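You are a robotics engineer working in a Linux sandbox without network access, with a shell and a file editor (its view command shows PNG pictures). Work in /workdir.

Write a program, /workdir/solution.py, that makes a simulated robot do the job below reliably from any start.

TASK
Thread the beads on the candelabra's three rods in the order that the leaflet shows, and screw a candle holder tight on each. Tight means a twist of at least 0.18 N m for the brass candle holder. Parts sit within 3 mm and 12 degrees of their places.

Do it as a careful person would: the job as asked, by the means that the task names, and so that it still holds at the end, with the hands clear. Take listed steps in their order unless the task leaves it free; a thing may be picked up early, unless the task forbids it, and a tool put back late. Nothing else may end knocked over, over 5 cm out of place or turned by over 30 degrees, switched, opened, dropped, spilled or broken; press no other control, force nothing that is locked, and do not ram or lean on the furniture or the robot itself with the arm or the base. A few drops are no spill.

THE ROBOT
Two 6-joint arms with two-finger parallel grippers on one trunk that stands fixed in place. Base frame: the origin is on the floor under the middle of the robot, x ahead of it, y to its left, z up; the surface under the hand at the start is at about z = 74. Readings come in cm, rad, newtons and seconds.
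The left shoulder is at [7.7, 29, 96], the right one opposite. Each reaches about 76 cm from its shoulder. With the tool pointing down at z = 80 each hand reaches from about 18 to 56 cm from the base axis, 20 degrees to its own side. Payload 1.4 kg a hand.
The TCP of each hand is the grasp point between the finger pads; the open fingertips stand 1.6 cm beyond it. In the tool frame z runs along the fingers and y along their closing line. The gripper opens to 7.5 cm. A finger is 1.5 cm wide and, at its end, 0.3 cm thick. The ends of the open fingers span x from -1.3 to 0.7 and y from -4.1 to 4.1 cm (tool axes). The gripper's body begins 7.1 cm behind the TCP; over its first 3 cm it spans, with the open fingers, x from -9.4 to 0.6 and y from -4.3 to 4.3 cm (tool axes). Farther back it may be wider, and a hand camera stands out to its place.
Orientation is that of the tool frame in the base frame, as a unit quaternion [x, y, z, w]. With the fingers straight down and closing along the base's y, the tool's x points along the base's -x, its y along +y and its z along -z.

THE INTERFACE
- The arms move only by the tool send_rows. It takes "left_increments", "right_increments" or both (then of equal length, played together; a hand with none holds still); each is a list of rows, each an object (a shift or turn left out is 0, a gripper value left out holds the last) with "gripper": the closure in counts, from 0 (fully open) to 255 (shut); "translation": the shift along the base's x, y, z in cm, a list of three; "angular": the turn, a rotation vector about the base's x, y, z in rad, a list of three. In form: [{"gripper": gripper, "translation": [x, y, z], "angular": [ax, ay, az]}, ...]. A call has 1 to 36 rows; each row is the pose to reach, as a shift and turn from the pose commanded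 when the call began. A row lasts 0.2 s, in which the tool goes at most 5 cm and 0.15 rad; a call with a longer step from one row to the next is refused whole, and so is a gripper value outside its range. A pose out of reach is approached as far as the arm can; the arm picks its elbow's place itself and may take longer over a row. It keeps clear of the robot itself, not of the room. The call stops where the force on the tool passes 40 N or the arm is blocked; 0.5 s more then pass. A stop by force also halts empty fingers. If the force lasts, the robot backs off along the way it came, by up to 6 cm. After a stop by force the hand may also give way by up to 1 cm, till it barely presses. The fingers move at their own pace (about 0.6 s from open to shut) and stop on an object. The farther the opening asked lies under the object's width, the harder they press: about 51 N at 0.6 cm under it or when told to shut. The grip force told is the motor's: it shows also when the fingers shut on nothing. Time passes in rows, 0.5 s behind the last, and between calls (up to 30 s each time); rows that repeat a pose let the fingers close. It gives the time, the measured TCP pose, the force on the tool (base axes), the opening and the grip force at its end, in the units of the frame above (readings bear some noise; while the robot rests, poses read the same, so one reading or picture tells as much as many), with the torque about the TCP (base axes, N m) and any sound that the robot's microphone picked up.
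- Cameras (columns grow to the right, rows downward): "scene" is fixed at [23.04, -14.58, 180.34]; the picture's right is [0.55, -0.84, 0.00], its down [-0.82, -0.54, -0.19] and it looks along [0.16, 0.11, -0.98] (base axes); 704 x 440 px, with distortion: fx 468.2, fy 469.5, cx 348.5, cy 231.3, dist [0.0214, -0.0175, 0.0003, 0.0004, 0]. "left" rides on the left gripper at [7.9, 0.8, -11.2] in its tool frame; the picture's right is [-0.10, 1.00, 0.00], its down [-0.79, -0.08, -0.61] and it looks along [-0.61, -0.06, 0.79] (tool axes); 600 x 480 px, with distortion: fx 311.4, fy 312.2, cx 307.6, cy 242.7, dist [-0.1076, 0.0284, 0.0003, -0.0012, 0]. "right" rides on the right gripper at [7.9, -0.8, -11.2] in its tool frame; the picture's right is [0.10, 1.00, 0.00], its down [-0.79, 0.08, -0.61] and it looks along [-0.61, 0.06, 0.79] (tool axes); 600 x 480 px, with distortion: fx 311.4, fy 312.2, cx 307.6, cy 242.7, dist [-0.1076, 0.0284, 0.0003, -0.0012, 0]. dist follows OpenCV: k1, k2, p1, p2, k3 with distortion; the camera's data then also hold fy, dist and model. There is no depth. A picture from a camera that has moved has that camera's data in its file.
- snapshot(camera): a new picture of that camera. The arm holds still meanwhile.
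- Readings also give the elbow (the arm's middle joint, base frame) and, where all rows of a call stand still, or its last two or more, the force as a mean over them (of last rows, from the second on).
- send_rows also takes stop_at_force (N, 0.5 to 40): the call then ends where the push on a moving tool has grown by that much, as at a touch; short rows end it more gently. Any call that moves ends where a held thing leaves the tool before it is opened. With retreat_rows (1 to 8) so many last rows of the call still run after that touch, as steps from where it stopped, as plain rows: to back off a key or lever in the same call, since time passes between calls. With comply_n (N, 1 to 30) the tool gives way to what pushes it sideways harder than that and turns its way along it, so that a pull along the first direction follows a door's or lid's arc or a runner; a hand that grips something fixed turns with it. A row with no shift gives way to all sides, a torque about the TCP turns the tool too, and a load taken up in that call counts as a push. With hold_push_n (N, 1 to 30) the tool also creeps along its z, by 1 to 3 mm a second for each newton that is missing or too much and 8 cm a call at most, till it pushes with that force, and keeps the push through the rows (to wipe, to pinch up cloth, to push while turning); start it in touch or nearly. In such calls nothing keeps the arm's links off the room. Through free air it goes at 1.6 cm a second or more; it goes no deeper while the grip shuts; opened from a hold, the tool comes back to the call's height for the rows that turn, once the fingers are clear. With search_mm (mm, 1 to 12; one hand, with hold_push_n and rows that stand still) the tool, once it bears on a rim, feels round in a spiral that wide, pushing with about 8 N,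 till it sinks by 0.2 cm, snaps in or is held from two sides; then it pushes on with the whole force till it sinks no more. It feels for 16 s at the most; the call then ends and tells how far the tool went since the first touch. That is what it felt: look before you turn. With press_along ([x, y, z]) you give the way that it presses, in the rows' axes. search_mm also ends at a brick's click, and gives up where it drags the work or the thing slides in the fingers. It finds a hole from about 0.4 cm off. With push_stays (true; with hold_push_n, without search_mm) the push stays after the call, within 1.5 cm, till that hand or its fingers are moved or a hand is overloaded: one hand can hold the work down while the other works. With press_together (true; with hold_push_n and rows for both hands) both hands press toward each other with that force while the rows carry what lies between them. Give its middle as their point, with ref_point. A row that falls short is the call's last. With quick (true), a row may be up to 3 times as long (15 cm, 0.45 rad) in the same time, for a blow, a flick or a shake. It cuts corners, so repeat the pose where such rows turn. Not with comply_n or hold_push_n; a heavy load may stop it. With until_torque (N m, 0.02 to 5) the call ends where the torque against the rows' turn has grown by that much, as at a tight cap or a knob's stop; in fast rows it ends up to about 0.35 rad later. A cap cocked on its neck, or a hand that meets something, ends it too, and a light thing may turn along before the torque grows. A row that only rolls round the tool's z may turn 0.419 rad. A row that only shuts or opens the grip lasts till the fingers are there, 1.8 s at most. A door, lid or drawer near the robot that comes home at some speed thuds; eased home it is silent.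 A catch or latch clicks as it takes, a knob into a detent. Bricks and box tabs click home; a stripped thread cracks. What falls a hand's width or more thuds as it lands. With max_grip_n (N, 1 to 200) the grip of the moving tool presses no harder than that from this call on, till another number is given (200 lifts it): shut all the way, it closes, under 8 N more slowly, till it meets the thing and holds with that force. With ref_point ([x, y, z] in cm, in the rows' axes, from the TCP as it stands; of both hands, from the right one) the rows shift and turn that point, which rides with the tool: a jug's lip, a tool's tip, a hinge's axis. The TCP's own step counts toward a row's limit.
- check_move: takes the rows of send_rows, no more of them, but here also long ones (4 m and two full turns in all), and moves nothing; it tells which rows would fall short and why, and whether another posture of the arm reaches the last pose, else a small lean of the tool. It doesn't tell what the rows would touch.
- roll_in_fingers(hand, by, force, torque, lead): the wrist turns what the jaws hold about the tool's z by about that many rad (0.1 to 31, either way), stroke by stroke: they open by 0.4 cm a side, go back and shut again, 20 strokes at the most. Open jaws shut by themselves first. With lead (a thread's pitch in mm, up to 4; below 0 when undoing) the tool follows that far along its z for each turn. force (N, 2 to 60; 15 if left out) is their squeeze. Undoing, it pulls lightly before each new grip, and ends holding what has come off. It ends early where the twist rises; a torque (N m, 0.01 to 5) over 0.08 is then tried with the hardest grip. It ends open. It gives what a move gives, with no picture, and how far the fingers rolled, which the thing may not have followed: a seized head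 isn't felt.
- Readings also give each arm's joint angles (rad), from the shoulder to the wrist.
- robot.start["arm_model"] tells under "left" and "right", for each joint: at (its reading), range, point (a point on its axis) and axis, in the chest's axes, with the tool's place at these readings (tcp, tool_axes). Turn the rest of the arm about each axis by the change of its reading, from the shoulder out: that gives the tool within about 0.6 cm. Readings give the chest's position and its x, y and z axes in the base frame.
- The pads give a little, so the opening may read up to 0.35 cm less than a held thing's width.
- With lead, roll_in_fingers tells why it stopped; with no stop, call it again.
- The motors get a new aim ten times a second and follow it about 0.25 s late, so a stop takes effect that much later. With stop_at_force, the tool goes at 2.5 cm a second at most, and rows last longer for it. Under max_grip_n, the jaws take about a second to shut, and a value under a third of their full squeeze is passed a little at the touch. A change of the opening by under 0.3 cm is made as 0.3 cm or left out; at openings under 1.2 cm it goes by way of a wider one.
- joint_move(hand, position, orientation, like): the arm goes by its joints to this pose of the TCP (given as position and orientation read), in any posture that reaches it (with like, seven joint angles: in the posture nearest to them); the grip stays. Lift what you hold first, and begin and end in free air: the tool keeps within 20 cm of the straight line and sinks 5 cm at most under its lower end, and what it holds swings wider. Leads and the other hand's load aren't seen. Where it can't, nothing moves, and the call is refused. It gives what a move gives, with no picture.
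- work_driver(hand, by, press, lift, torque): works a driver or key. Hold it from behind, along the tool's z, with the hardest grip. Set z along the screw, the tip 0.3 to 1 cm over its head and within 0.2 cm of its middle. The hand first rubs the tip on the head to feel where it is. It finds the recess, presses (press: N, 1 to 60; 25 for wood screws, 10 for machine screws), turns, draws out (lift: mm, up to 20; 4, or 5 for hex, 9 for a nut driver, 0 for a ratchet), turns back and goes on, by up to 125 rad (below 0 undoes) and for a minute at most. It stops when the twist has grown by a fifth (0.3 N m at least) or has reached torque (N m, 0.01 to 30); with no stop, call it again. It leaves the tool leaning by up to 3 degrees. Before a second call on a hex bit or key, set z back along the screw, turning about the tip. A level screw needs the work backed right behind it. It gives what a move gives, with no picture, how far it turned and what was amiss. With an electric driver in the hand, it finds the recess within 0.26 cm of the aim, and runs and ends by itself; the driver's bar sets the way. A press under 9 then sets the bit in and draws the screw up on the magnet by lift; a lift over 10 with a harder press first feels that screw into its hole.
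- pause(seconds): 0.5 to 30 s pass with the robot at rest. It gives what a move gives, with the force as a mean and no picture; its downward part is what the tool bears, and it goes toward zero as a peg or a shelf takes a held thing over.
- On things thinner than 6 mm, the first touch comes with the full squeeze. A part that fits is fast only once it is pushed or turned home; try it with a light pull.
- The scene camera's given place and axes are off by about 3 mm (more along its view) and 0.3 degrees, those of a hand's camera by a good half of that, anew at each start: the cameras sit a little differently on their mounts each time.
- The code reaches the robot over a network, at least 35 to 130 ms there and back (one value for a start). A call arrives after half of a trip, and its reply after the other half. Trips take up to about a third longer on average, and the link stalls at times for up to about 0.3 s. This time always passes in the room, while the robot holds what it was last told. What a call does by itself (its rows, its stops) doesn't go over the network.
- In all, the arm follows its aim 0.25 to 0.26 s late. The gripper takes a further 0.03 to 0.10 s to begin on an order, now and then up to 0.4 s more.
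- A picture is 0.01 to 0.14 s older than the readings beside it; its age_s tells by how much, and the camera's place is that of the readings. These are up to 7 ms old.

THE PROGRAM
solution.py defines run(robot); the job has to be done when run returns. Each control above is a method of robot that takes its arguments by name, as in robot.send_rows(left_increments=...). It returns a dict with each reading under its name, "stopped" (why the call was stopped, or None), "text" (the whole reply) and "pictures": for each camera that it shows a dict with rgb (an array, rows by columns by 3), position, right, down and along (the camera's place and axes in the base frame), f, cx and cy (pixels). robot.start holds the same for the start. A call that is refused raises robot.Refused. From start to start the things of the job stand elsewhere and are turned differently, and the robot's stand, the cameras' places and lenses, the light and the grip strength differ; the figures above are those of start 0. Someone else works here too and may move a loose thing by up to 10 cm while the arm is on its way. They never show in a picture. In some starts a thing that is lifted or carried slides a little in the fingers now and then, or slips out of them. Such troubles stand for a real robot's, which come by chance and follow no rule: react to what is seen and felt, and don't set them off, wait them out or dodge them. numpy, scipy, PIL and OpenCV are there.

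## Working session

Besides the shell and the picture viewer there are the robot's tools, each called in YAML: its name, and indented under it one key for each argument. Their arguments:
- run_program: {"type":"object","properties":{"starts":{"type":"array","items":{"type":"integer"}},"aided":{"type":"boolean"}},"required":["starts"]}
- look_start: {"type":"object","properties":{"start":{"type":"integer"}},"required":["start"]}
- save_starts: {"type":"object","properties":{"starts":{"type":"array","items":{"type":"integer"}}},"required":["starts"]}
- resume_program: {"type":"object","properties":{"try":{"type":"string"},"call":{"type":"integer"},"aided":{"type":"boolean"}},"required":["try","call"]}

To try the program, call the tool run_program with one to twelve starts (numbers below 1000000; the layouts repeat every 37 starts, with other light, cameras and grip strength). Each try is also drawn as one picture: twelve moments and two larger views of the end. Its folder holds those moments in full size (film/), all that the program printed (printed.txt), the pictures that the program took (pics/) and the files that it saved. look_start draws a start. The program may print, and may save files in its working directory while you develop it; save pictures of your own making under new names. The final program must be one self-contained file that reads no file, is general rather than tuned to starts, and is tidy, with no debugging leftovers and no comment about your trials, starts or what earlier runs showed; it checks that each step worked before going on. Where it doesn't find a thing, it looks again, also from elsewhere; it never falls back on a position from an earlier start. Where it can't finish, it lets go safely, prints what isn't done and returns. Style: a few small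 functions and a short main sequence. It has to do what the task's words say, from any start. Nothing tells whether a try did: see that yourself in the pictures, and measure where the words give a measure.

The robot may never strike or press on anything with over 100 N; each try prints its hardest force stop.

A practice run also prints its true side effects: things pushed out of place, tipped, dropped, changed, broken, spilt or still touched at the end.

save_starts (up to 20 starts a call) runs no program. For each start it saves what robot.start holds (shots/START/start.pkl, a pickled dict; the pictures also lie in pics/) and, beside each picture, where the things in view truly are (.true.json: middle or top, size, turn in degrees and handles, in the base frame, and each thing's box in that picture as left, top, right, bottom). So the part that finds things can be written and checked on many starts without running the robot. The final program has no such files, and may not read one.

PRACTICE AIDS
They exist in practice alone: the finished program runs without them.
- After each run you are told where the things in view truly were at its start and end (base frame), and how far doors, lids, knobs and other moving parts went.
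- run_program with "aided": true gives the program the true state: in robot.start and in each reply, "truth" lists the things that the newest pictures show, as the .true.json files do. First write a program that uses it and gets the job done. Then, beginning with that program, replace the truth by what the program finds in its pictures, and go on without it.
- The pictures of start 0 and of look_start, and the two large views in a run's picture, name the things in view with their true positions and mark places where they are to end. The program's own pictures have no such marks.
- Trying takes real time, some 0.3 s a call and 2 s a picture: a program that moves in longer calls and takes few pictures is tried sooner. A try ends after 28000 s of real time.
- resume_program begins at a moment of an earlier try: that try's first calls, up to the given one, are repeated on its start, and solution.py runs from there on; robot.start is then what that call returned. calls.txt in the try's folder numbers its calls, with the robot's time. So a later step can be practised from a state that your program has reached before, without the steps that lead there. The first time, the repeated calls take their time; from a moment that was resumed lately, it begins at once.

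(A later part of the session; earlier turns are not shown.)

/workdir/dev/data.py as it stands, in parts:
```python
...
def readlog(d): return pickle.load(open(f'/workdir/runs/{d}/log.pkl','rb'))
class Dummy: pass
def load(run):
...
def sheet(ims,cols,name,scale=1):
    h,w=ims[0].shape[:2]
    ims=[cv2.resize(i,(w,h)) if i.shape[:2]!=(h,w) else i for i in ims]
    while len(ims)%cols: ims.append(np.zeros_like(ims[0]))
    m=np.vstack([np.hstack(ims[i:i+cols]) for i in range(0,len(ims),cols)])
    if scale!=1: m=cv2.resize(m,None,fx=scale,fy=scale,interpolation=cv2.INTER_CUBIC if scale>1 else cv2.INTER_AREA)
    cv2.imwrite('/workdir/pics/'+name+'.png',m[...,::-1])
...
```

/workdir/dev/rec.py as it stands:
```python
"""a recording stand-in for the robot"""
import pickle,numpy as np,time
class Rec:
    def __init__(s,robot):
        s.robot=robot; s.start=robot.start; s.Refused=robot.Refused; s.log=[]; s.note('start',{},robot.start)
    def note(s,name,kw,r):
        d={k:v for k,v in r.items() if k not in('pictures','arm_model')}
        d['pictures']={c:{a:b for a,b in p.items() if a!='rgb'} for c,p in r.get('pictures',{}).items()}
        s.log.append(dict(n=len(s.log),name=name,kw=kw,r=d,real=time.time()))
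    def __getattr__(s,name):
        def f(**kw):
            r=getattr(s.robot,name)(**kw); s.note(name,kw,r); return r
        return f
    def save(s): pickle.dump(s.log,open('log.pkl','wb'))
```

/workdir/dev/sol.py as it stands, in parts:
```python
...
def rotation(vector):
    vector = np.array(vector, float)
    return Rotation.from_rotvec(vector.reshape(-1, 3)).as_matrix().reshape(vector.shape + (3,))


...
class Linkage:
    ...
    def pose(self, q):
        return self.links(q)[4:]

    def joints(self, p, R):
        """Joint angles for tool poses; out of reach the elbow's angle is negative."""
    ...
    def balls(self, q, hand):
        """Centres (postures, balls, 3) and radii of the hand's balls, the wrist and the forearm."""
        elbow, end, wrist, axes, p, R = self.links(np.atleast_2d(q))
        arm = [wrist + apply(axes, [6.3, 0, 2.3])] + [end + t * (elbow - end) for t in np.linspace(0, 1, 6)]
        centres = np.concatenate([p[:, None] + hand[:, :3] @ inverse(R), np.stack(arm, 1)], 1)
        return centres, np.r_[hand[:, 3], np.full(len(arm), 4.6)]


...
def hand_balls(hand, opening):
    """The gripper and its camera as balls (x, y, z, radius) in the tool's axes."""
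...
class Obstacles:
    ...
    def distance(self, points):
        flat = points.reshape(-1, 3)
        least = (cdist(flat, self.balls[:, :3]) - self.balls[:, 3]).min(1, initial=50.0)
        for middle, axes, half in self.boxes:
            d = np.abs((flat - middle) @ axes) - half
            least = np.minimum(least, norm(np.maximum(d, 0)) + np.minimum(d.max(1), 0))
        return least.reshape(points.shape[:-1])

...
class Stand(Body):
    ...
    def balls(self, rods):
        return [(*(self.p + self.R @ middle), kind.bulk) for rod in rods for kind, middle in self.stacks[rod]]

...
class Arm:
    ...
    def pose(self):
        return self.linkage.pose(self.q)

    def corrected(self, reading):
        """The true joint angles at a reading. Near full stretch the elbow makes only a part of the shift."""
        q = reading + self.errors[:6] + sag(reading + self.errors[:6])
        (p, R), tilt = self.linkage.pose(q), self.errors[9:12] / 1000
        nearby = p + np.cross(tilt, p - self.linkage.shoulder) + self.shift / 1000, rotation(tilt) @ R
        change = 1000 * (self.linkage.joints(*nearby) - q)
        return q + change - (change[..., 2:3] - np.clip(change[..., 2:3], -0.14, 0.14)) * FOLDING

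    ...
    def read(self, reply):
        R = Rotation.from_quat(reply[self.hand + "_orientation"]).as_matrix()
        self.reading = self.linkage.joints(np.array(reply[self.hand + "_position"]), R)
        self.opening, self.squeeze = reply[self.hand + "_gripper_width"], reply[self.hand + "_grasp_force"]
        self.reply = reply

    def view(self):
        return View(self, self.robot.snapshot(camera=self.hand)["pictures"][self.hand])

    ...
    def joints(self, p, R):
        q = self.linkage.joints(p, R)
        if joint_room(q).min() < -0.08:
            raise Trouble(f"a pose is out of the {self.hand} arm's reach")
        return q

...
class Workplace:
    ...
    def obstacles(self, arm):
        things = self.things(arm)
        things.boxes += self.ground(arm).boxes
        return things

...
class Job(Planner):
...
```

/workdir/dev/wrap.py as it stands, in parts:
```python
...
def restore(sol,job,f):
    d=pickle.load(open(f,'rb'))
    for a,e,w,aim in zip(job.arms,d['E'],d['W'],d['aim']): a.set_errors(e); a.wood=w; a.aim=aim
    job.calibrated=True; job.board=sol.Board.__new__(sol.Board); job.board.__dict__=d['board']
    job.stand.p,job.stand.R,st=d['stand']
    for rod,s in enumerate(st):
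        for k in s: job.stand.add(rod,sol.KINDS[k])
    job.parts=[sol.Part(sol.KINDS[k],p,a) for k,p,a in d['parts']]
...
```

run_program:
  starts: [18,55,92,129,166,203,240,277]
  aided: true

```text
start 18: the program ran to its end; ended at 220 s after 192 calls; force stops 0; side effects: none; picture: runs/035_start18/film.png
truly, at the start (base frame, cm): candelabra base middle [61.1, -6.3, 83.5], turned -101.0 degrees; gold spacer bead middle [69.8, 3.4, 75.6], turned 20.0 degrees; large teal bead middle [51.9, -29.7, 76.6], turned 57.0 degrees; pink faceted bead middle [42.1, -20.6, 76.0], turned -33.0 degrees; large cream pearl middle [54.3, 31.9, 75.1], turned 115.0 degrees; purple barrel bead middle [47.0, -31.2, 76.4], turned 168.0 degrees; gold spacer bead middle [44.5, 5.8, 75.6], turned -79.0 degrees; purple barrel bead middle [60.1, -35.4, 76.4], turned 127.0 degrees; large cream pearl middle [52.7, 21.7, 76.1], turned -160.0 degrees; large teal bead middle [40.5, -31.6, 76.6], turned 81.0 degrees; large cream pearl middle [65.5, 11.1, 76.1], turned -125.0 degrees; pink faceted bead middle [68.1, -34.6, 74.9], turned -12.0 degrees; gold spacer bead middle [52.6, -37.3, 75.6], turned 84.0 degrees; gold spacer bead middle [47.9, -22.0, 75.6], turned 48.0 degrees; large teal bead middle [57.6, 17.2, 76.6], turned -146.0 degrees; pink faceted bead middle [62.5, 31.0, 74.9], turned -37.0 degrees
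truly, at the end (base frame, cm): candelabra base middle [61.7, -5.3, 83.5], turned -103.0 degrees; gold spacer bead middle [69.8, 3.4, 75.6], turned 20.0 degrees; large teal bead middle [51.9, -29.7, 76.6], turned 57.0 degrees; pink faceted bead middle [42.1, -20.6, 76.0], turned -33.0 degrees; large cream pearl middle [54.3, 31.9, 75.1], turned 115.0 degrees; purple barrel bead middle [47.0, -31.2, 76.4], turned 168.0 degrees; gold spacer bead middle [63.5, 2.3, 77.8], turned -107.0 degrees; purple barrel bead middle [60.1, -35.4, 76.4], turned 127.0 degrees; large cream pearl middle [52.7, 21.7, 76.1], turned -160.0 degrees; large teal bead middle [40.5, -31.6, 76.6], turned 81.0 degrees; large cream pearl middle [65.5, 11.1, 76.1], turned -125.0 degrees; pink faceted bead middle [68.1, -34.6, 74.9], turned -12.0 degrees; gold spacer bead middle [61.7, -5.3, 77.8], turned 114.0 degrees; gold spacer bead middle [59.9, -12.9, 77.8], turned 42.0 degrees; large teal bead middle [57.6, 17.2, 76.6], turned -146.0 degrees; pink faceted bead middle [62.5, 31.0, 74.9], turned -37.0 degrees
70 a gold spacer is not where it was seen
stacks [1, 1, 1] real 359 cpu 14

start 55: the program ran to its end; ended at 141 s after 112 calls; force stops 0; side effects: none; picture: runs/035_start55/film.png
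truly, at the start (base frame, cm): candelabra base middle [61.1, -6.3, 83.5], turned -101.0 degrees; gold spacer bead middle [69.8, 3.4, 75.6], turned 20.0 degrees; large teal bead middle [51.9, -29.7, 76.6], turned 57.0 degrees; pink faceted bead middle [42.1, -20.6, 76.0], turned -33.0 degrees; large cream pearl middle [54.3, 31.9, 75.1], turned 115.0 degrees; purple barrel bead middle [47.0, -31.2, 76.4], turned 168.0 degrees; gold spacer bead middle [44.5, 5.8, 75.6], turned -79.0 degrees; purple barrel bead middle [60.1, -35.4, 76.4], turned 127.0 degrees; large cream pearl middle [52.7, 21.7, 76.1], turned -160.0 degrees; large teal bead middle [40.5, -31.6, 76.6], turned 81.0 degrees; large cream pearl middle [65.5, 11.1, 76.1], turned -125.0 degrees; pink faceted bead middle [68.1, -34.6, 74.9], turned -12.0 degrees; gold spacer bead middle [52.6, -37.3, 75.6], turned 84.0 degrees; gold spacer bead middle [47.9, -22.0, 75.6], turned 48.0 degrees; large teal bead middle [57.6, 17.2, 76.6], turned -146.0 degrees; pink faceted bead middle [62.5, 31.0, 74.9], turned -37.0 degrees
truly, at the end (base frame, cm): candelabra base middle [61.1, -6.3, 83.5], turned -101.0 degrees; gold spacer bead middle [62.6, 1.3, 77.8], turned 28.0 degrees; large teal bead middle [51.9, -29.7, 76.6], turned 57.0 degrees; pink faceted bead middle [42.1, -20.6, 76.0], turned -33.0 degrees; large cream pearl middle [54.3, 31.9, 75.1], turned 115.0 degrees; purple barrel bead middle [47.0, -31.2, 76.4], turned 168.0 degrees; gold spacer bead middle [44.5, 5.8, 75.6], turned -79.0 degrees; purple barrel bead middle [60.1, -35.4, 76.4], turned 127.0 degrees; large cream pearl middle [52.7, 21.7, 76.1], turned -160.0 degrees; large teal bead middle [40.5, -31.6, 76.6], turned 81.0 degrees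; large cream pearl middle [65.5, 11.1, 76.1], turned -125.0 degrees; pink faceted bead middle [68.1, -34.6, 74.9], turned -12.0 degrees; gold spacer bead middle [52.6, -37.3, 75.6], turned 84.0 degrees; gold spacer bead middle [47.9, -22.0, 75.6], turned 48.0 degrees; large teal bead middle [57.6, 17.2, 76.6], turned -146.0 degrees; pink faceted bead middle [62.5, 31.0, 74.9], turned -37.0 degrees
stacks [1, 0, 0] real 204 cpu 11

start 92: the program ran to its end; ended at 234 s after 194 calls; force stops 0; side effects: none; picture: runs/035_start92/film.png
truly, at the start (base frame, cm): candelabra base middle [61.1, -6.3, 83.5], turned -101.0 degrees; gold spacer bead middle [69.8, 3.4, 75.6], turned 20.0 degrees; large teal bead middle [51.9, -29.7, 76.6], turned 57.0 degrees; pink faceted bead middle [42.1, -20.5, 76.0], turned -33.0 degrees; large cream pearl middle [54.3, 32.0, 75.1], turned 115.0 degrees; purple barrel bead middle [47.0, -31.2, 76.4], turned 168.0 degrees; gold spacer bead middle [44.5, 5.8, 75.6], turned -79.0 degrees; purple barrel bead middle [60.1, -35.3, 76.4], turned 127.0 degrees; large cream pearl middle [52.7, 21.7, 76.1], turned -160.0 degrees; large teal bead middle [40.5, -31.6, 76.6], turned 81.0 degrees; large cream pearl middle [65.5, 11.1, 76.1], turned -125.0 degrees; pink faceted bead middle [68.1, -34.5, 74.9], turned -12.0 degrees; gold spacer bead middle [52.6, -37.2, 75.6], turned 84.0 degrees; gold spacer bead middle [47.9, -22.0, 75.6], turned 48.0 degrees; large teal bead middle [57.6, 17.2, 76.6], turned -146.0 degrees; pink faceted bead middle [62.5, 31.0, 74.9], turned -37.0 degrees
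truly, at the end (base frame, cm): candelabra base middle [61.1, -6.3, 83.5], turned -101.0 degrees; gold spacer bead middle [62.5, 1.4, 77.8], turned 20.0 degrees; large teal bead middle [51.9, -29.7, 76.6], turned 57.0 degrees; pink faceted bead middle [42.1, -20.5, 76.0], turned -33.0 degrees; large cream pearl middle [54.3, 32.0, 75.1], turned 115.0 degrees; purple barrel bead middle [47.0, -31.2, 76.4], turned 168.0 degrees; gold spacer bead middle [61.1, -6.3, 77.8], turned -102.0 degrees; purple barrel bead middle [60.1, -35.3, 76.4], turned 127.0 degrees; large cream pearl middle [52.7, 21.7, 76.1], turned -160.0 degrees; large teal bead middle [40.5, -31.6, 76.6], turned 81.0 degrees; large cream pearl middle [65.5, 11.1, 76.1], turned -125.0 degrees; pink faceted bead middle [68.1, -34.5, 74.9], turned -12.0 degrees; gold spacer bead middle [59.7, -13.9, 77.8], turned 108.0 degrees; gold spacer bead middle [47.9, -22.0, 75.6], turned 48.0 degrees; large teal bead middle [57.6, 17.2, 76.6], turned -146.0 degrees; pink faceted bead middle [62.5, 31.0, 74.9], turned -37.0 degrees
stacks [1, 1, 1] real 381 cpu 14

start 129: the program ran to its end; ended at 295 s after 252 calls; force stops 0; side effects: none; picture: runs/035_start129/film.png
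truly, at the start (base frame, cm): candelabra base middle [61.1, -6.3, 83.5], turned -101.0 degrees; gold spacer bead middle [69.8, 3.4, 75.6], turned 20.0 degrees; large teal bead middle [51.9, -29.7, 76.6], turned 57.0 degrees; pink faceted bead middle [42.1, -20.6, 76.0], turned -33.0 degrees; large cream pearl middle [54.3, 31.9, 75.1], turned 115.0 degrees; purple barrel bead middle [47.0, -31.2, 76.4], turned 168.0 degrees; gold spacer bead middle [44.5, 5.8, 75.6], turned -79.0 degrees; purple barrel bead middle [60.1, -35.4, 76.4], turned 127.0 degrees; large cream pearl middle [52.7, 21.7, 76.1], turned -160.0 degrees; large teal bead middle [40.5, -31.6, 76.6], turned 81.0 degrees; large cream pearl middle [65.5, 11.1, 76.1], turned -125.0 degrees; pink faceted bead middle [68.1, -34.6, 74.9], turned -12.0 degrees; gold spacer bead middle [52.6, -37.3, 75.6], turned 84.0 degrees; gold spacer bead middle [47.9, -22.0, 75.6], turned 48.0 degrees; large teal bead middle [57.6, 17.2, 76.6], turned -146.0 degrees; pink faceted bead middle [62.5, 31.0, 74.9], turned -37.0 degrees
truly, at the end (base frame, cm): candelabra base middle [61.0, -6.3, 83.5], turned -101.0 degrees; gold spacer bead middle [62.5, 1.4, 77.8], turned 29.0 degrees; large teal bead middle [51.9, -29.7, 76.6], turned 57.0 degrees; pink faceted bead middle [42.1, -20.6, 76.0], turned -33.0 degrees; large cream pearl middle [54.3, 31.9, 75.1], turned 115.0 degrees; purple barrel bead middle [47.0, -31.2, 76.4], turned 168.0 degrees; gold spacer bead middle [44.5, 5.8, 75.6], turned -79.0 degrees; purple barrel bead middle [60.1, -35.4, 76.4], turned 127.0 degrees; large cream pearl middle [52.7, 21.7, 76.1], turned -160.0 degrees; large teal bead middle [40.5, -31.6, 76.6], turned 81.0 degrees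; large cream pearl middle [65.5, 11.1, 76.1], turned -125.0 degrees; pink faceted bead middle [68.1, -34.6, 74.9], turned -12.0 degrees; gold spacer bead middle [61.0, -6.3, 77.8], turned 114.0 degrees; gold spacer bead middle [59.6, -14.0, 77.8], turned 56.0 degrees; large teal bead middle [57.6, 17.2, 76.6], turned -146.0 degrees; pink faceted bead middle [62.5, 31.0, 74.9], turned -37.0 degrees
stacks [1, 1, 1] real 462 cpu 17

start 166: the program ran to its end; ended at 228 s after 211 calls; force stops 0; side effects: none; picture: runs/035_start166/film.png
truly, at the start (base frame, cm): candelabra base middle [61.1, -6.3, 83.5], turned -101.0 degrees; gold spacer bead middle [69.8, 3.4, 75.6], turned 20.0 degrees; large teal bead middle [51.9, -29.7, 76.6], turned 57.0 degrees; pink faceted bead middle [42.1, -20.6, 76.0], turned -33.0 degrees; large cream pearl middle [54.3, 31.9, 75.1], turned 115.0 degrees; purple barrel bead middle [47.0, -31.2, 76.4], turned 168.0 degrees; gold spacer bead middle [44.5, 5.8, 75.6], turned -79.0 degrees; purple barrel bead middle [60.1, -35.4, 76.4], turned 127.0 degrees; large cream pearl middle [52.7, 21.7, 76.1], turned -160.0 degrees; large teal bead middle [40.5, -31.6, 76.6], turned 81.0 degrees; large cream pearl middle [65.5, 11.1, 76.1], turned -125.0 degrees; pink faceted bead middle [68.1, -34.6, 74.9], turned -12.0 degrees; gold spacer bead middle [52.6, -37.3, 75.6], turned 84.0 degrees; gold spacer bead middle [47.9, -22.0, 75.6], turned 48.0 degrees; large teal bead middle [57.6, 17.2, 76.6], turned -146.0 degrees; pink faceted bead middle [62.5, 31.0, 74.9], turned -37.0 degrees
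truly, at the end (base frame, cm): candelabra base middle [61.0, -6.3, 83.5], turned -100.0 degrees; gold spacer bead middle [62.4, 1.4, 77.8], turned 21.0 degrees; large teal bead middle [51.9, -29.7, 76.6], turned 57.0 degrees; pink faceted bead middle [42.1, -20.6, 76.0], turned -33.0 degrees; large cream pearl middle [54.3, 31.9, 75.1], turned 115.0 degrees; purple barrel bead middle [47.0, -31.2, 76.4], turned 168.0 degrees; gold spacer bead middle [60.9, -6.3, 77.8], turned -101.0 degrees; purple barrel bead middle [60.1, -35.4, 76.4], turned 127.0 degrees; large cream pearl middle [52.7, 21.7, 76.1], turned -160.0 degrees; large teal bead middle [40.5, -31.6, 76.6], turned 81.0 degrees; large cream pearl middle [65.5, 11.1, 76.1], turned -125.0 degrees; pink faceted bead middle [68.1, -34.6, 74.9], turned -12.0 degrees; gold spacer bead middle [59.5, -14.0, 77.8], turned 107.0 degrees; gold spacer bead middle [47.9, -22.0, 75.6], turned 48.0 degrees; large teal bead middle [57.6, 17.2, 76.6], turned -146.0 degrees; pink faceted bead middle [62.5, 31.0, 74.9], turned -37.0 degrees
stacks [1, 1, 1] real 373 cpu 14

start 203: the program ran to its end; ended at 227 s after 216 calls; force stops 0; side effects: none; picture: runs/035_start203/film.png
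truly, at the start (base frame, cm): candelabra base middle [61.1, -6.3, 83.5], turned -101.0 degrees; gold spacer bead middle [69.8, 3.4, 75.6], turned 20.0 degrees; large teal bead middle [51.9, -29.7, 76.6], turned 57.0 degrees; pink faceted bead middle [42.1, -20.5, 76.0], turned -33.0 degrees; large cream pearl middle [54.3, 32.0, 75.1], turned 115.0 degrees; purple barrel bead middle [47.0, -31.2, 76.4], turned 168.0 degrees; gold spacer bead middle [44.5, 5.8, 75.6], turned -79.0 degrees; purple barrel bead middle [60.1, -35.3, 76.4], turned 127.0 degrees; large cream pearl middle [52.7, 21.7, 76.1], turned -160.0 degrees; large teal bead middle [40.5, -31.6, 76.6], turned 81.0 degrees; large cream pearl middle [65.5, 11.1, 76.1], turned -125.0 degrees; pink faceted bead middle [68.1, -34.5, 74.9], turned -12.0 degrees; gold spacer bead middle [52.6, -37.2, 75.6], turned 84.0 degrees; gold spacer bead middle [47.9, -22.0, 75.6], turned 48.0 degrees; large teal bead middle [57.6, 17.2, 76.6], turned -146.0 degrees; pink faceted bead middle [62.5, 31.0, 74.9], turned -37.0 degrees
truly, at the end (base frame, cm): candelabra base middle [61.1, -6.3, 83.5], turned -101.0 degrees; gold spacer bead middle [62.5, 1.4, 77.8], turned 26.0 degrees; large teal bead middle [51.9, -29.7, 76.6], turned 57.0 degrees; pink faceted bead middle [42.1, -20.5, 76.0], turned -33.0 degrees; large cream pearl middle [54.3, 32.0, 75.1], turned 115.0 degrees; purple barrel bead middle [47.0, -31.2, 76.4], turned 168.0 degrees; gold spacer bead middle [61.1, -6.3, 77.8], turned -101.0 degrees; purple barrel bead middle [60.1, -35.3, 76.4], turned 127.0 degrees; large cream pearl middle [52.7, 21.7, 76.1], turned -160.0 degrees; large teal bead middle [40.5, -31.6, 76.6], turned 81.0 degrees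; large cream pearl middle [65.5, 11.1, 76.1], turned -125.0 degrees; pink faceted bead middle [68.1, -34.5, 74.9], turned -12.0 degrees; gold spacer bead middle [59.6, -13.9, 77.8], turned 107.0 degrees; gold spacer bead middle [47.9, -22.0, 75.6], turned 48.0 degrees; large teal bead middle [57.6, 17.2, 76.6], turned -146.0 degrees; pink faceted bead middle [62.5, 31.0, 74.9], turned -37.0 degrees
stacks [1, 1, 1] real 377 cpu 14

start 240: the program ran to its end; ended at 289 s after 244 calls; force stops 0; side effects: none; picture: runs/035_start240/film.png
truly, at the start (base frame, cm): candelabra base middle [61.1, -6.3, 83.5], turned -101.0 degrees; gold spacer bead middle [69.8, 3.4, 75.6], turned 20.0 degrees; large teal bead middle [51.9, -29.7, 76.6], turned 57.0 degrees; pink faceted bead middle [42.1, -20.6, 76.0], turned -33.0 degrees; large cream pearl middle [54.3, 31.9, 75.1], turned 115.0 degrees; purple barrel bead middle [47.0, -31.2, 76.4], turned 168.0 degrees; gold spacer bead middle [44.5, 5.8, 75.6], turned -79.0 degrees; purple barrel bead middle [60.1, -35.4, 76.4], turned 127.0 degrees; large cream pearl middle [52.7, 21.7, 76.1], turned -160.0 degrees; large teal bead middle [40.5, -31.6, 76.6], turned 81.0 degrees; large cream pearl middle [65.5, 11.1, 76.1], turned -125.0 degrees; pink faceted bead middle [68.1, -34.6, 74.9], turned -12.0 degrees; gold spacer bead middle [52.6, -37.3, 75.6], turned 84.0 degrees; gold spacer bead middle [47.9, -22.0, 75.6], turned 48.0 degrees; large teal bead middle [57.6, 17.2, 76.6], turned -146.0 degrees; pink faceted bead middle [62.5, 31.0, 74.9], turned -37.0 degrees
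truly, at the end (base frame, cm): candelabra base middle [61.1, -6.3, 83.5], turned -101.0 degrees; gold spacer bead middle [72.3, 12.1, 75.6], turned 20.0 degrees; large teal bead middle [51.9, -29.7, 76.6], turned 57.0 degrees; pink faceted bead middle [42.1, -20.6, 76.0], turned -33.0 degrees; large cream pearl middle [54.3, 31.9, 75.1], turned 115.0 degrees; purple barrel bead middle [47.0, -31.2, 76.4], turned 168.0 degrees; gold spacer bead middle [62.6, 1.3, 77.8], turned -102.0 degrees; purple barrel bead middle [60.1, -35.4, 76.4], turned 127.0 degrees; large cream pearl middle [52.7, 21.7, 76.1], turned -160.0 degrees; large teal bead middle [40.5, -31.6, 76.6], turned 81.0 degrees; large cream pearl middle [65.5, 11.1, 76.1], turned -125.0 degrees; pink faceted bead middle [68.1, -34.6, 74.9], turned -12.0 degrees; gold spacer bead middle [61.1, -6.3, 77.8], turned 115.0 degrees; gold spacer bead middle [59.6, -14.0, 77.8], turned 55.0 degrees; large teal bead middle [57.6, 17.2, 76.6], turned -146.0 degrees; pink faceted bead middle [62.5, 31.0, 74.9], turned -37.0 degrees
81 the fingers missed a gold spacer
stacks [1, 1, 1] real 434 cpu 18

start 277: the program ran to its end; ended at 231 s after 227 calls; force stops 0; side effects: none; picture: runs/035_start277/film.png
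truly, at the start (base frame, cm): candelabra base middle [61.1, -6.3, 83.5], turned -101.0 degrees; gold spacer bead middle [69.8, 3.4, 75.6], turned 20.0 degrees; large teal bead middle [51.9, -29.7, 76.6], turned 57.0 degrees; pink faceted bead middle [42.1, -20.6, 76.0], turned -33.0 degrees; large cream pearl middle [54.3, 31.9, 75.1], turned 115.0 degrees; purple barrel bead middle [47.0, -31.2, 76.4], turned 168.0 degrees; gold spacer bead middle [44.5, 5.8, 75.6], turned -79.0 degrees; purple barrel bead middle [60.1, -35.4, 76.4], turned 127.0 degrees; large cream pearl middle [52.7, 21.7, 76.1], turned -160.0 degrees; large teal bead middle [40.5, -31.6, 76.6], turned 81.0 degrees; large cream pearl middle [65.5, 11.1, 76.1], turned -125.0 degrees; pink faceted bead middle [68.1, -34.6, 74.9], turned -12.0 degrees; gold spacer bead middle [52.6, -37.3, 75.6], turned 84.0 degrees; gold spacer bead middle [47.9, -22.0, 75.6], turned 48.0 degrees; large teal bead middle [57.6, 17.2, 76.6], turned -146.0 degrees; pink faceted bead middle [62.5, 31.0, 74.9], turned -37.0 degrees
truly, at the end (base frame, cm): candelabra base middle [61.0, -6.3, 83.5], turned -101.0 degrees; gold spacer bead middle [62.4, 1.4, 77.8], turned 28.0 degrees; large teal bead middle [51.9, -29.7, 76.6], turned 57.0 degrees; pink faceted bead middle [42.1, -20.6, 76.0], turned -33.0 degrees; large cream pearl middle [54.3, 31.9, 75.1], turned 115.0 degrees; purple barrel bead middle [47.0, -31.2, 76.4], turned 168.0 degrees; gold spacer bead middle [61.0, -6.3, 77.8], turned -102.0 degrees; purple barrel bead middle [60.1, -35.4, 76.4], turned 127.0 degrees; large cream pearl middle [52.7, 21.7, 76.1], turned -160.0 degrees; large teal bead middle [40.5, -31.6, 76.6], turned 81.0 degrees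; large cream pearl middle [65.5, 11.1, 76.1], turned -125.0 degrees; pink faceted bead middle [68.1, -34.6, 74.9], turned -12.0 degrees; gold spacer bead middle [59.6, -13.9, 77.8], turned 107.0 degrees; gold spacer bead middle [47.9, -22.0, 75.6], turned 48.0 degrees; large teal bead middle [57.6, 17.2, 76.6], turned -146.0 degrees; pink faceted bead middle [62.5, 31.0, 74.9], turned -37.0 degrees
stacks [1, 1, 1] real 395 cpu 15
```

```bash
cd /workdir/runs && for s in 55 92 129 166 203 277; do echo "== $s"; grep -A6 -E "pick l gold@\[(69|70)" 035_start$s/trace.txt | cut -c1-100 | grep -v thread; grep "gold\*" 035_start$s/trace.txt | sed -n 5p | cut -c1-70; done; echo == 18; sed -n 1,75p 035_start18/trace.txt | cut -c1-120 | grep -v "gold\*"; echo == 240;  sed -n 1,22p 035_start240/trace.txt | cut -c1-120
```

```text
== 55
  68    pick l gold@[69.77  3.36 75.65]/0 h-37/l52 0
  71     fit gold 0.85  [69.63  3.39 75.56] moved [-0.13  0.03 -0.09] turn 0.0
  73     fit gold 0.85  [69.59  3.45 75.5 ] moved [-0.05  0.06 -0.06] turn 0.0
  77     fit gold 0.89  [69.59  3.39 75.5 ] moved [ 0.01 -0.07 -0.  ] turn 0.0
  81     grip 1.75
  83     fit gold* 0.83 [0.61 0.88] [ 0.69 -0.03  1.22] moved [ 0.3  -0.03  0.16] turn 0.0
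 100     fit gold* 0.84  [ 0.72 -0.03  1.2 ] moved [ 0.01 -0.03 -0.01]
== 92
  68    pick l gold@[69.77  3.53 75.65]/0 h-29/l52 0
  70     fit gold 0.77 [0.77 0.79] [69.9   3.47 75.5 ] moved [ 0.13 -0.06 -0.15] turn 0.0
  72     fit gold 0.87  [69.8   3.36 75.49] moved [-0.1  -0.11 -0.01] turn 0.0
  76     fit gold 0.78 [0.78 0.78] [69.86  3.34 75.51] moved [ 0.06 -0.03  0.03] turn 0.0
  80     grip 1.74
  82     fit gold* 0.76 [0.76 0.76] [ 0.67 -0.03  0.89] moved [ 0.02 -0.03 -0.18] turn 0.1
  97     fit gold* 0.74 [0.74 0.74] [ 0.65 -0.03  1.04] moved [-0.01 -
== 129
 118    pick l gold@[69.87  3.42 75.65]/0 h-37/l52 0
 120     fit gold 1.00  [69.87  3.38 75.53] moved [-0.   -0.04 -0.12] turn 0.0
 122     fit gold 0.96  [69.67  3.42 75.59] moved [-0.2   0.04  0.06] turn 0.0
 126     fit gold 0.93  [69.81  3.49 75.63] moved [0.14 0.07 0.04] turn 0.0
 130     grip 1.75
 132     fit gold* 0.86  [ 0.65 -0.    1.22] moved [-0.04 -0.    0.04] turn 0.0
 148     fit gold* 0.94  [ 0.56 -0.01  1.47] moved [-0.01 -0.01  0.03]
== 166
  68    pick l gold@[69.79  3.38 75.65]/0 h-29/l52 0
  70     fit gold 0.82  [69.71  3.52 75.49] moved [-0.08  0.14 -0.16] turn 0.0
  72     fit gold 0.84  [69.73  3.24 75.47] moved [ 0.02 -0.28 -0.02] turn 0.0
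  76     fit gold 0.70 [0.7 0.7] [69.83  3.12 75.42] moved [ 0.1  -0.11 -0.05] turn 0.0
  80     grip 1.75
  82     fit gold* 0.80  [ 0.65 -0.02  1.  ] moved [-0.03 -0.02 -0.11] turn 0.1
  95     fit gold* 0.86  [ 0.54 -0.02  1.23] moved [-0.02 -0.02  0.04]
== 203
  68    pick l gold@[70.05  3.51 75.65]/0 h-37/l52 0
  71     fit gold 0.84  [69.76  3.41 75.55] moved [-0.29 -0.1  -0.1 ] turn 0.0
  73     fit gold 0.82  [69.72  3.56 75.51] moved [-0.05  0.15 -0.04] turn 0.0
  77     fit gold 0.77 [0.77 0.8 ] [69.8   3.55 75.53] moved [ 0.09 -0.01  0.02] turn 0.0
  81     grip 1.73
  83     fit gold* 0.79 [0.56 0.84] [ 0.48 -0.    1.16] moved [-0.34 -0.    0.05] turn 0.1
 103     fit gold* 0.92  [ 0.42 -0.01  1.32] moved [ 0.   -0.01  0.01]
== 277
  68    pick l gold@[69.82  3.51 75.65]/0 h-37/l52 0
  70     fit gold 0.85  [69.7   3.71 75.57] moved [-0.12  0.2  -0.08] turn 0.0
  72     fit gold 0.89  [69.71  3.67 75.55] moved [ 0.02 -0.04 -0.02] turn 0.0
  76     fit gold 0.84  [69.56  3.54 75.58] moved [-0.15 -0.13  0.03] turn 0.0
  80     grip 1.77
  82     fit gold* 0.85  [0.42 0.02 1.49] moved [-0.3   0.02  0.25] turn 0.1
 103     fit gold* 0.87  [0.32 0.01 1.75] moved [-0.02  0.01  0.03] tu
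== 18
   1  survey
  68  stock [3, 5, 3, 3, 4, 3] stand [61.  -6.  77.1] -11.2 pear@[65.9  11.01 76.3 ]/37
  68  done t=90 real=121 stand [61.  -6.  77.1] -11.2
  68   advance gold 0
  68    pick l gold@[69.77  3.21 75.65]/0 h-29/l52 0
  70     fit gold 0.00 [0.29 0.28] [69.77  3.21 75.65] moved [0. 0. 0.] turn 0.0
  70     !! TROUBLE a gold spacer is not where it was seen
  70   recover gold 0
  71    inspect gold@[69.77  3.21 75.65]/0
  75    stock [3, 5, 3, 3, 4, 3] stand [61.  -6.  77.1] -11.2 gold@[69.48  3.69 75.91]/22 pear@[65.9  11.01 76.3 ]/37
  75   advance gold 0
  75    pick l gold@[44.33  5.71 75.65]/0 h-7/l47 0
  77     fit gold 0.93  [44.51  5.59 75.67] moved [ 0.17 -0.12  0.02] turn 0.0
  79     fit gold 0.89  [44.62  5.76 75.65] moved [ 0.11  0.17 -0.02] turn 0.0
  83     fit gold 0.88  [44.54  5.66 75.63] moved [-0.08 -0.1  -0.02] turn 0.0
  85     grip 1.76
  87    thread l 0 h-29/l47
  89     fit stand 0.87 [0.37 0.92] [61.56 -5.29 77.27] moved [0.56 0.71 0.17] turn 0.2
  91     fit stand 0.88  [61.65 -5.23 77.17] moved [ 0.08  0.06 -0.1 ] turn 0.2
  95     fit stand 0.88  [61.62 -5.32 77.23] moved [-0.03 -0.09  0.05] turn 0.0
 103     feel_down 1.10 of 1.00, off [ 0.06 -0.07] F [2.0, -0.7, 1.2]
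 104     fit stand 0.90  [61.56 -5.31 77.22] moved [-0.06  0.   -0.01] turn 0.1
 116     fit stand 0.87  [61.61 -5.2  77.2 ] moved [ 0.05  0.12 -0.01] turn 0.0
 116     fit gold 0.84  [63.39  2.41 77.71] moved [ 0.04 -0.   -0.18] turn 0.5
 116    is_on True
 116  done t=143 real=219 stand [61.61 -5.2  77.2 ] -12.9
 116   advance gold 1
 116    pick r gold@[ 52.55 -37.26  75.65]/0 h-7/l42 0
 119     fit gold 0.90  [ 52.64 -37.35  75.56] moved [ 0.09 -0.09 -0.09] turn 0.0
 121     fit gold 1.00  [ 52.81 -37.36  75.53] moved [ 0.17 -0.01 -0.03] turn 0.0
 125     fit gold 0.95  [ 52.91 -37.21  75.55] moved [0.11 0.15 0.02] turn 0.0
 127     grip 1.73
 129    thread r 1 h22/l42
 131     fit stand 0.93  [61.63 -5.19 77.01] moved [ 0.02  0.01 -0.09] turn 0.2
 133     fit stand 0.91  [61.63 -5.22 77.03] moved [ 0.   -0.03  0.02] turn 0.0
 135     fit stand 0.91  [61.61 -5.12 77.08] moved [-0.02  0.1   0.05] turn 0.0
 140     feel_down 1.36 of 1.00, off [-0.02 -0.06] F [4.6, 3.5, 1.2]
 141     fit stand 0.94  [61.67 -5.17 77.1 ] moved [ 0.05 -0.06  0.03] turn 0.1
 152     fit stand 0.92  [61.69 -5.34 77.07] moved [ 0.03 -0.16 -0.04] turn 0.1
 152     fit gold 0.98  [61.63 -5.34 77.69] moved [-0.06 -0.   -0.08] turn 0.2
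 152    is_on True
 152  done t=181 real=289 stand [61.69 -5.34 77.07] -13.0
 152   advance gold 2
 152    pick r gold@[ 47.83 -21.98  75.65]/0 h22/l37 0
 154     fit gold 0.87  [ 47.81 -22.01  75.62] moved [-0.02 -0.03 -0.03] turn 0.0
 156     fit gold 0.81  [ 47.87 -21.81  75.58] moved [ 0.06  0.2  -0.03] turn 0.0
 160     fit gold 0.76 [0.76 0.76] [ 47.86 -21.9   75.57] moved [-0.01 -0.09 -0.01] turn 0.0
 161     grip 1.76
 163    thread r 2 h14/l37
 165     fit stand 0.93  [61.67 -5.1  76.98] moved [-0.02  0.23 -0.12] turn 0.3
 167     fit stand 0.91  [61.73 -5.3  77.01] moved [ 0.06 -0.19  0.03] turn 0.0
 169     fit stand 0.92  [61.66 -5.19 76.97] moved [-0.07  0.11 -0.03] turn 0.1
 174     fit stand 0.91  [61.67 -5.12 77.03] moved [0.   0.06 0.05] turn 0.0
 180     feel_down 1.44 of 1.00, off [-0.03 -0.01] F [0.6, -0.2, -0.1]
 181     fit stand 0.92  [61.7  -5.17 77.06] moved [ 0.03 -0.05  0.03] turn 0.0
 192     fit stand 0.88  [61.77 -5.25 77.02] moved [ 0.07 -0.08 -0.03] turn 0.2
 192     fit gold 0.90  [ 59.93 -12.95  77.7 ] moved [-0.12 -0.09  0.04] turn 0.6
 192    is_on True
 192  done t=217 real=355 stand [61.77 -5.25 77.02] -12.8
== 240
   1  survey
  68  stock [3, 4, 3, 3, 4, 3] stand [61.  -6.  77.1] -11.2 pear@[65.57 10.98 76.3 ]/37
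  68  done t=89 real=115 stand [61.  -6.  77.1] -11.2
  68   advance gold 0
  68    pick l gold@[69.9   3.41 75.65]/0 h-29/l52 0
  71     fit gold 0.89  [69.65  3.46 75.55] moved [-0.25  0.05 -0.1 ] turn 0.0
  73     fit gold 0.00 [0.24 0.24] [69.65  3.46 75.55] moved [0. 0. 0.] turn 0.0
  77     fit gold 0.45 [0.45 0.5 ] [69.76  3.53 75.56] moved [0.12 0.07 0.01] turn 0.0
  81     grip 0.00
  81     !! TROUBLE the fingers missed a gold spacer
  81   recover gold 0
  83    inspect gold@[69.76  3.53 75.56]/0
  87    stock [3, 4, 3, 3, 3, 3] stand [61.  -6.  77.1] -11.2 pear@[65.57 10.98 76.3 ]/37
  87    survey
 137    stock [3, 4, 3, 3, 4, 3] stand [61.  -6.  77.1] -10.5 pear@[52.64 21.64 76.3 ]/37
 137    done t=181 real=245 stand [61.  -6.  77.1] -10.5
 137   advance gold 0
 137    pick l gold@[44.47  5.81 75.65]/0 h-7/l47 0
 139     fit gold 1.00  [44.6   5.72 75.65] moved [ 0.13 -0.09  0.  ] turn 0.0
 141     fit gold 0.86  [44.67  5.83 75.66] moved [0.06 0.1  0.01] turn 0.0
 143     fit gold 0.88  [44.63  5.9  75.67] moved [-0.04  0.07  0.01] turn 0.0
 146     grip 1.78
```

```bash
cd /workdir/dev && python3 - <<'E'
from data import *
ims=[]
for run,a,b in (('035_start18',64,91),('035_start240',70,84)):
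    arms,V,L=load(run)
    S=[v for v in V if a<=v.n<=b and not (run[-2:]=='18' and 76<v.n<88)]
    for v in S:
        im=np.ascontiguousarray(v.rgb[::-1,::-1][100:]); im=cv2.resize(im,(400,253),interpolation=cv2.INTER_AREA); cv2.putText(im,f'{run[9:]}:{v.n}',(2,14),0,.5,(255,255,0),1); ims.append(im)
    if run[-2:]=='18':
        for n in range(1,92):
            t=[u for u in L[n]['r'].get('truth') or [] if 'base' in u['name']]
            if t and L[n]['name']=='snapshot' and n>55: print(n,t[0]['centre'],end='; ')
sheet(ims,4,'z035')
E
```

```text
57 [61.1, -6.3, 83.5]; 59 [61.1, -6.3, 83.5]; 61 [61.1, -6.3, 83.5]; 63 [61.1, -6.3, 83.5]; 65 [61.1, -6.3, 83.5]; 67 [61.1, -6.3, 83.5]; 69 [61.7, -5.3, 83.5]; 72 [61.7, -5.3, 83.5]; 74 [61.7, -5.3, 83.5]; 76 [61.7, -5.3, 83.5]; 78 [61.7, -5.3, 83.5]; 82 [61.7, -5.3, 83.5]; 86 [61.7, -5.3, 83.5]; 88 [61.7, -5.3, 83.5]; 90 [61.7, -5.3, 83.5]; 
```

View /workdir/pics/z035.png

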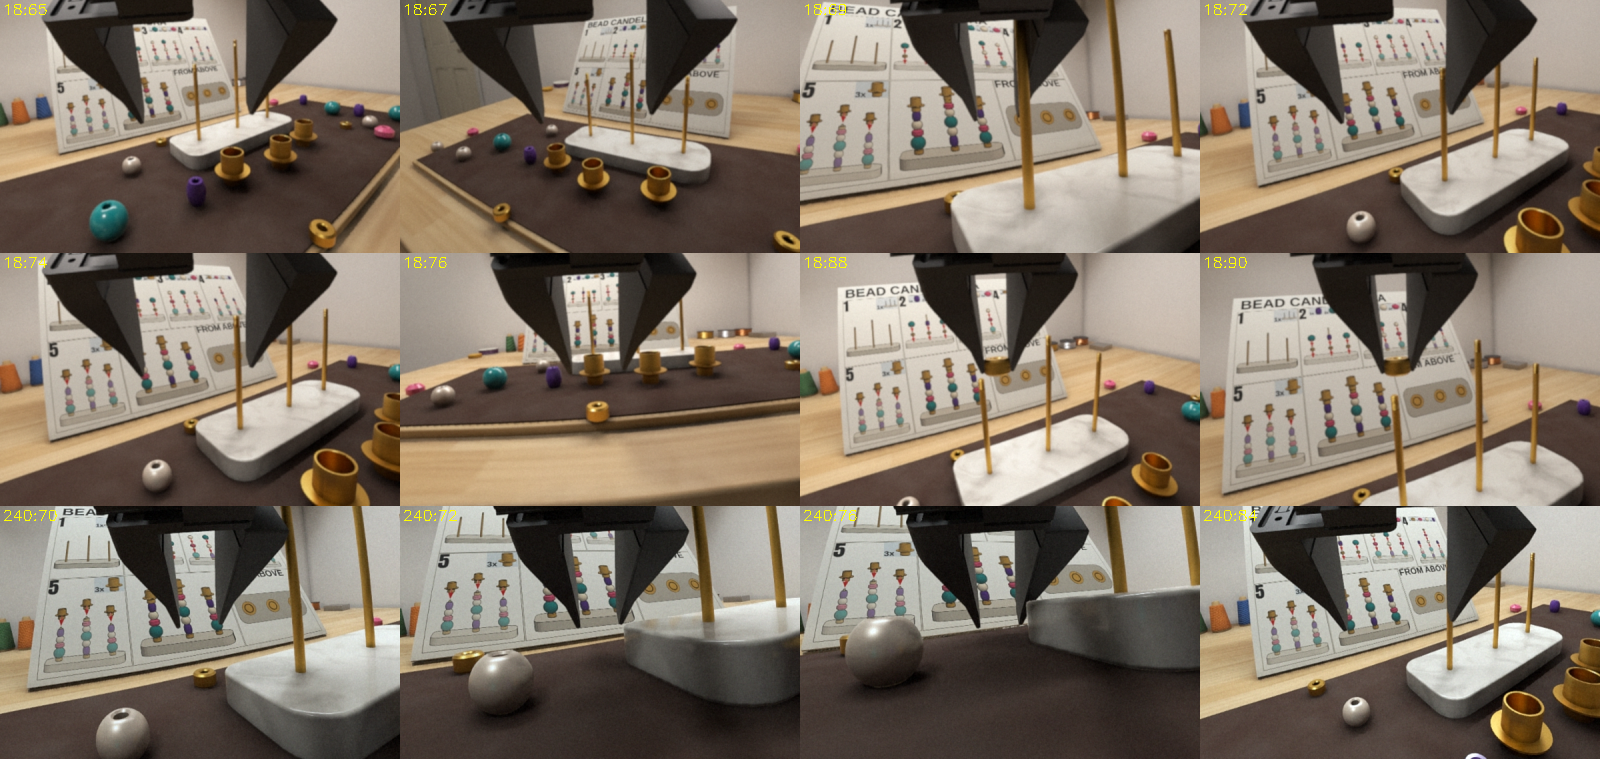

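```bash
cd /workdir/dev && cat > t48.py <<'E'
from data import *
import wrap as W
for run in ('035_start18','035_start92','035_start166'):
    L=readlog(run); r=Dummy(); r.start=L[0]['r']; job=Job(r)
    W.restore(sol,job,f'/workdir/runs/{run}/state_0068.pkl'); arm=job.arms[0]
    p,R=arm.linkage.pose(arm.aim); rows=L[68]['kw']['left_increments']
    Q=arm.corrected(np.array([arm.linkage.joints(p+x['translation'],rotation(x['angular'])@R) for x in rows]))
    print(run,arm.linkage.pose(arm.corrected(arm.aim))[0])
    for q in Q:
        c,ra=arm.linkage.balls(q,hand_balls('left',2.7)); d=job.obstacles(arm).distance(c[0])-ra
        if d.min()<4: print(arm.linkage.pose(q)[0].round(1),'%.2f'%d.min(),d.argmin(),c[0][d.argmin()].round(1))
    arm.read(L[68]['r']); print('end',arm.pose[0],L[68]['r']['left_ft_force'])
E
python3 t48.py
```

```text
035_start18 [43.21 -6.4  89.51]
[55.8 -1.8 85.7] 3.68 27 [57.9 -2.8 93.6]
[58.5 -0.2 85.3] 2.42 53 [59.3  2.1 88.3]
[61.1  1.6 85.1] 0.74 21 [61.7  0.2 88.6]
[62.4  2.  84.1] 0.17 22 [62.6  0.6 89. ]
[63.6  2.6 83.3] -0.61 14 [62.1  1.3 87.3]
[64.9  3.2 82.5] -0.70 15 [62.5  2.1 87.6]
[66.1  3.9 81.8] -0.15 79 [61.7  3.2 88.5]
[67.3  4.6 81.1] 0.35 74 [63.4  3.7 88.9]
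end [66.64  2.03 82.89] [3.3, -4.9, 2.0]
035_start92 [49.49 38.04 84.7 ]
[65.9 14.6 81.1] 2.77 0 [65.5 13.1 79.8]
[66.6 11.5 81.1] 2.58 0 [66.3 10.  79.8]
[67.1  8.3 81.1] 3.19 101 [54.7 16.8 82.2]
[67.3  5.  81.1] 0.69 74 [63.3  4.  88.9]
end [67.27  5.14 81.57] [10.5, -3.9, -2.0]
035_start166 [52.85 33.3  81.48]
[54.7 31.7 81.1] 3.65 0 [53.7 30.5 79.8]
[58.3 28.  80.5] 3.94 0 [57.4 26.7 79.2]
[60.  25.7 80.3] 3.73 0 [59.2 24.5 79. ]
[61.6 23.3 80.2] 3.61 0 [60.9 22.  78.9]
[63.  20.7 80.1] 3.56 0 [62.4 19.3 78.8]
[64.3 17.8 80.2] 3.61 0 [63.7 16.4 78.9]
[65.4 14.8 80.3] 2.22 0 [64.9 13.3 79. ]
[66.3 11.6 80.5] 1.96 0 [65.9 10.1 79.2]
[66.9  8.2 80.8] 2.97 101 [54.7 16.9 82. ]
[67.3  4.8 81.1] 0.51 74 [63.4  3.8 88.9]
end [67.21  4.94 81.44] [-12.8, 4.8, 2.0]
```

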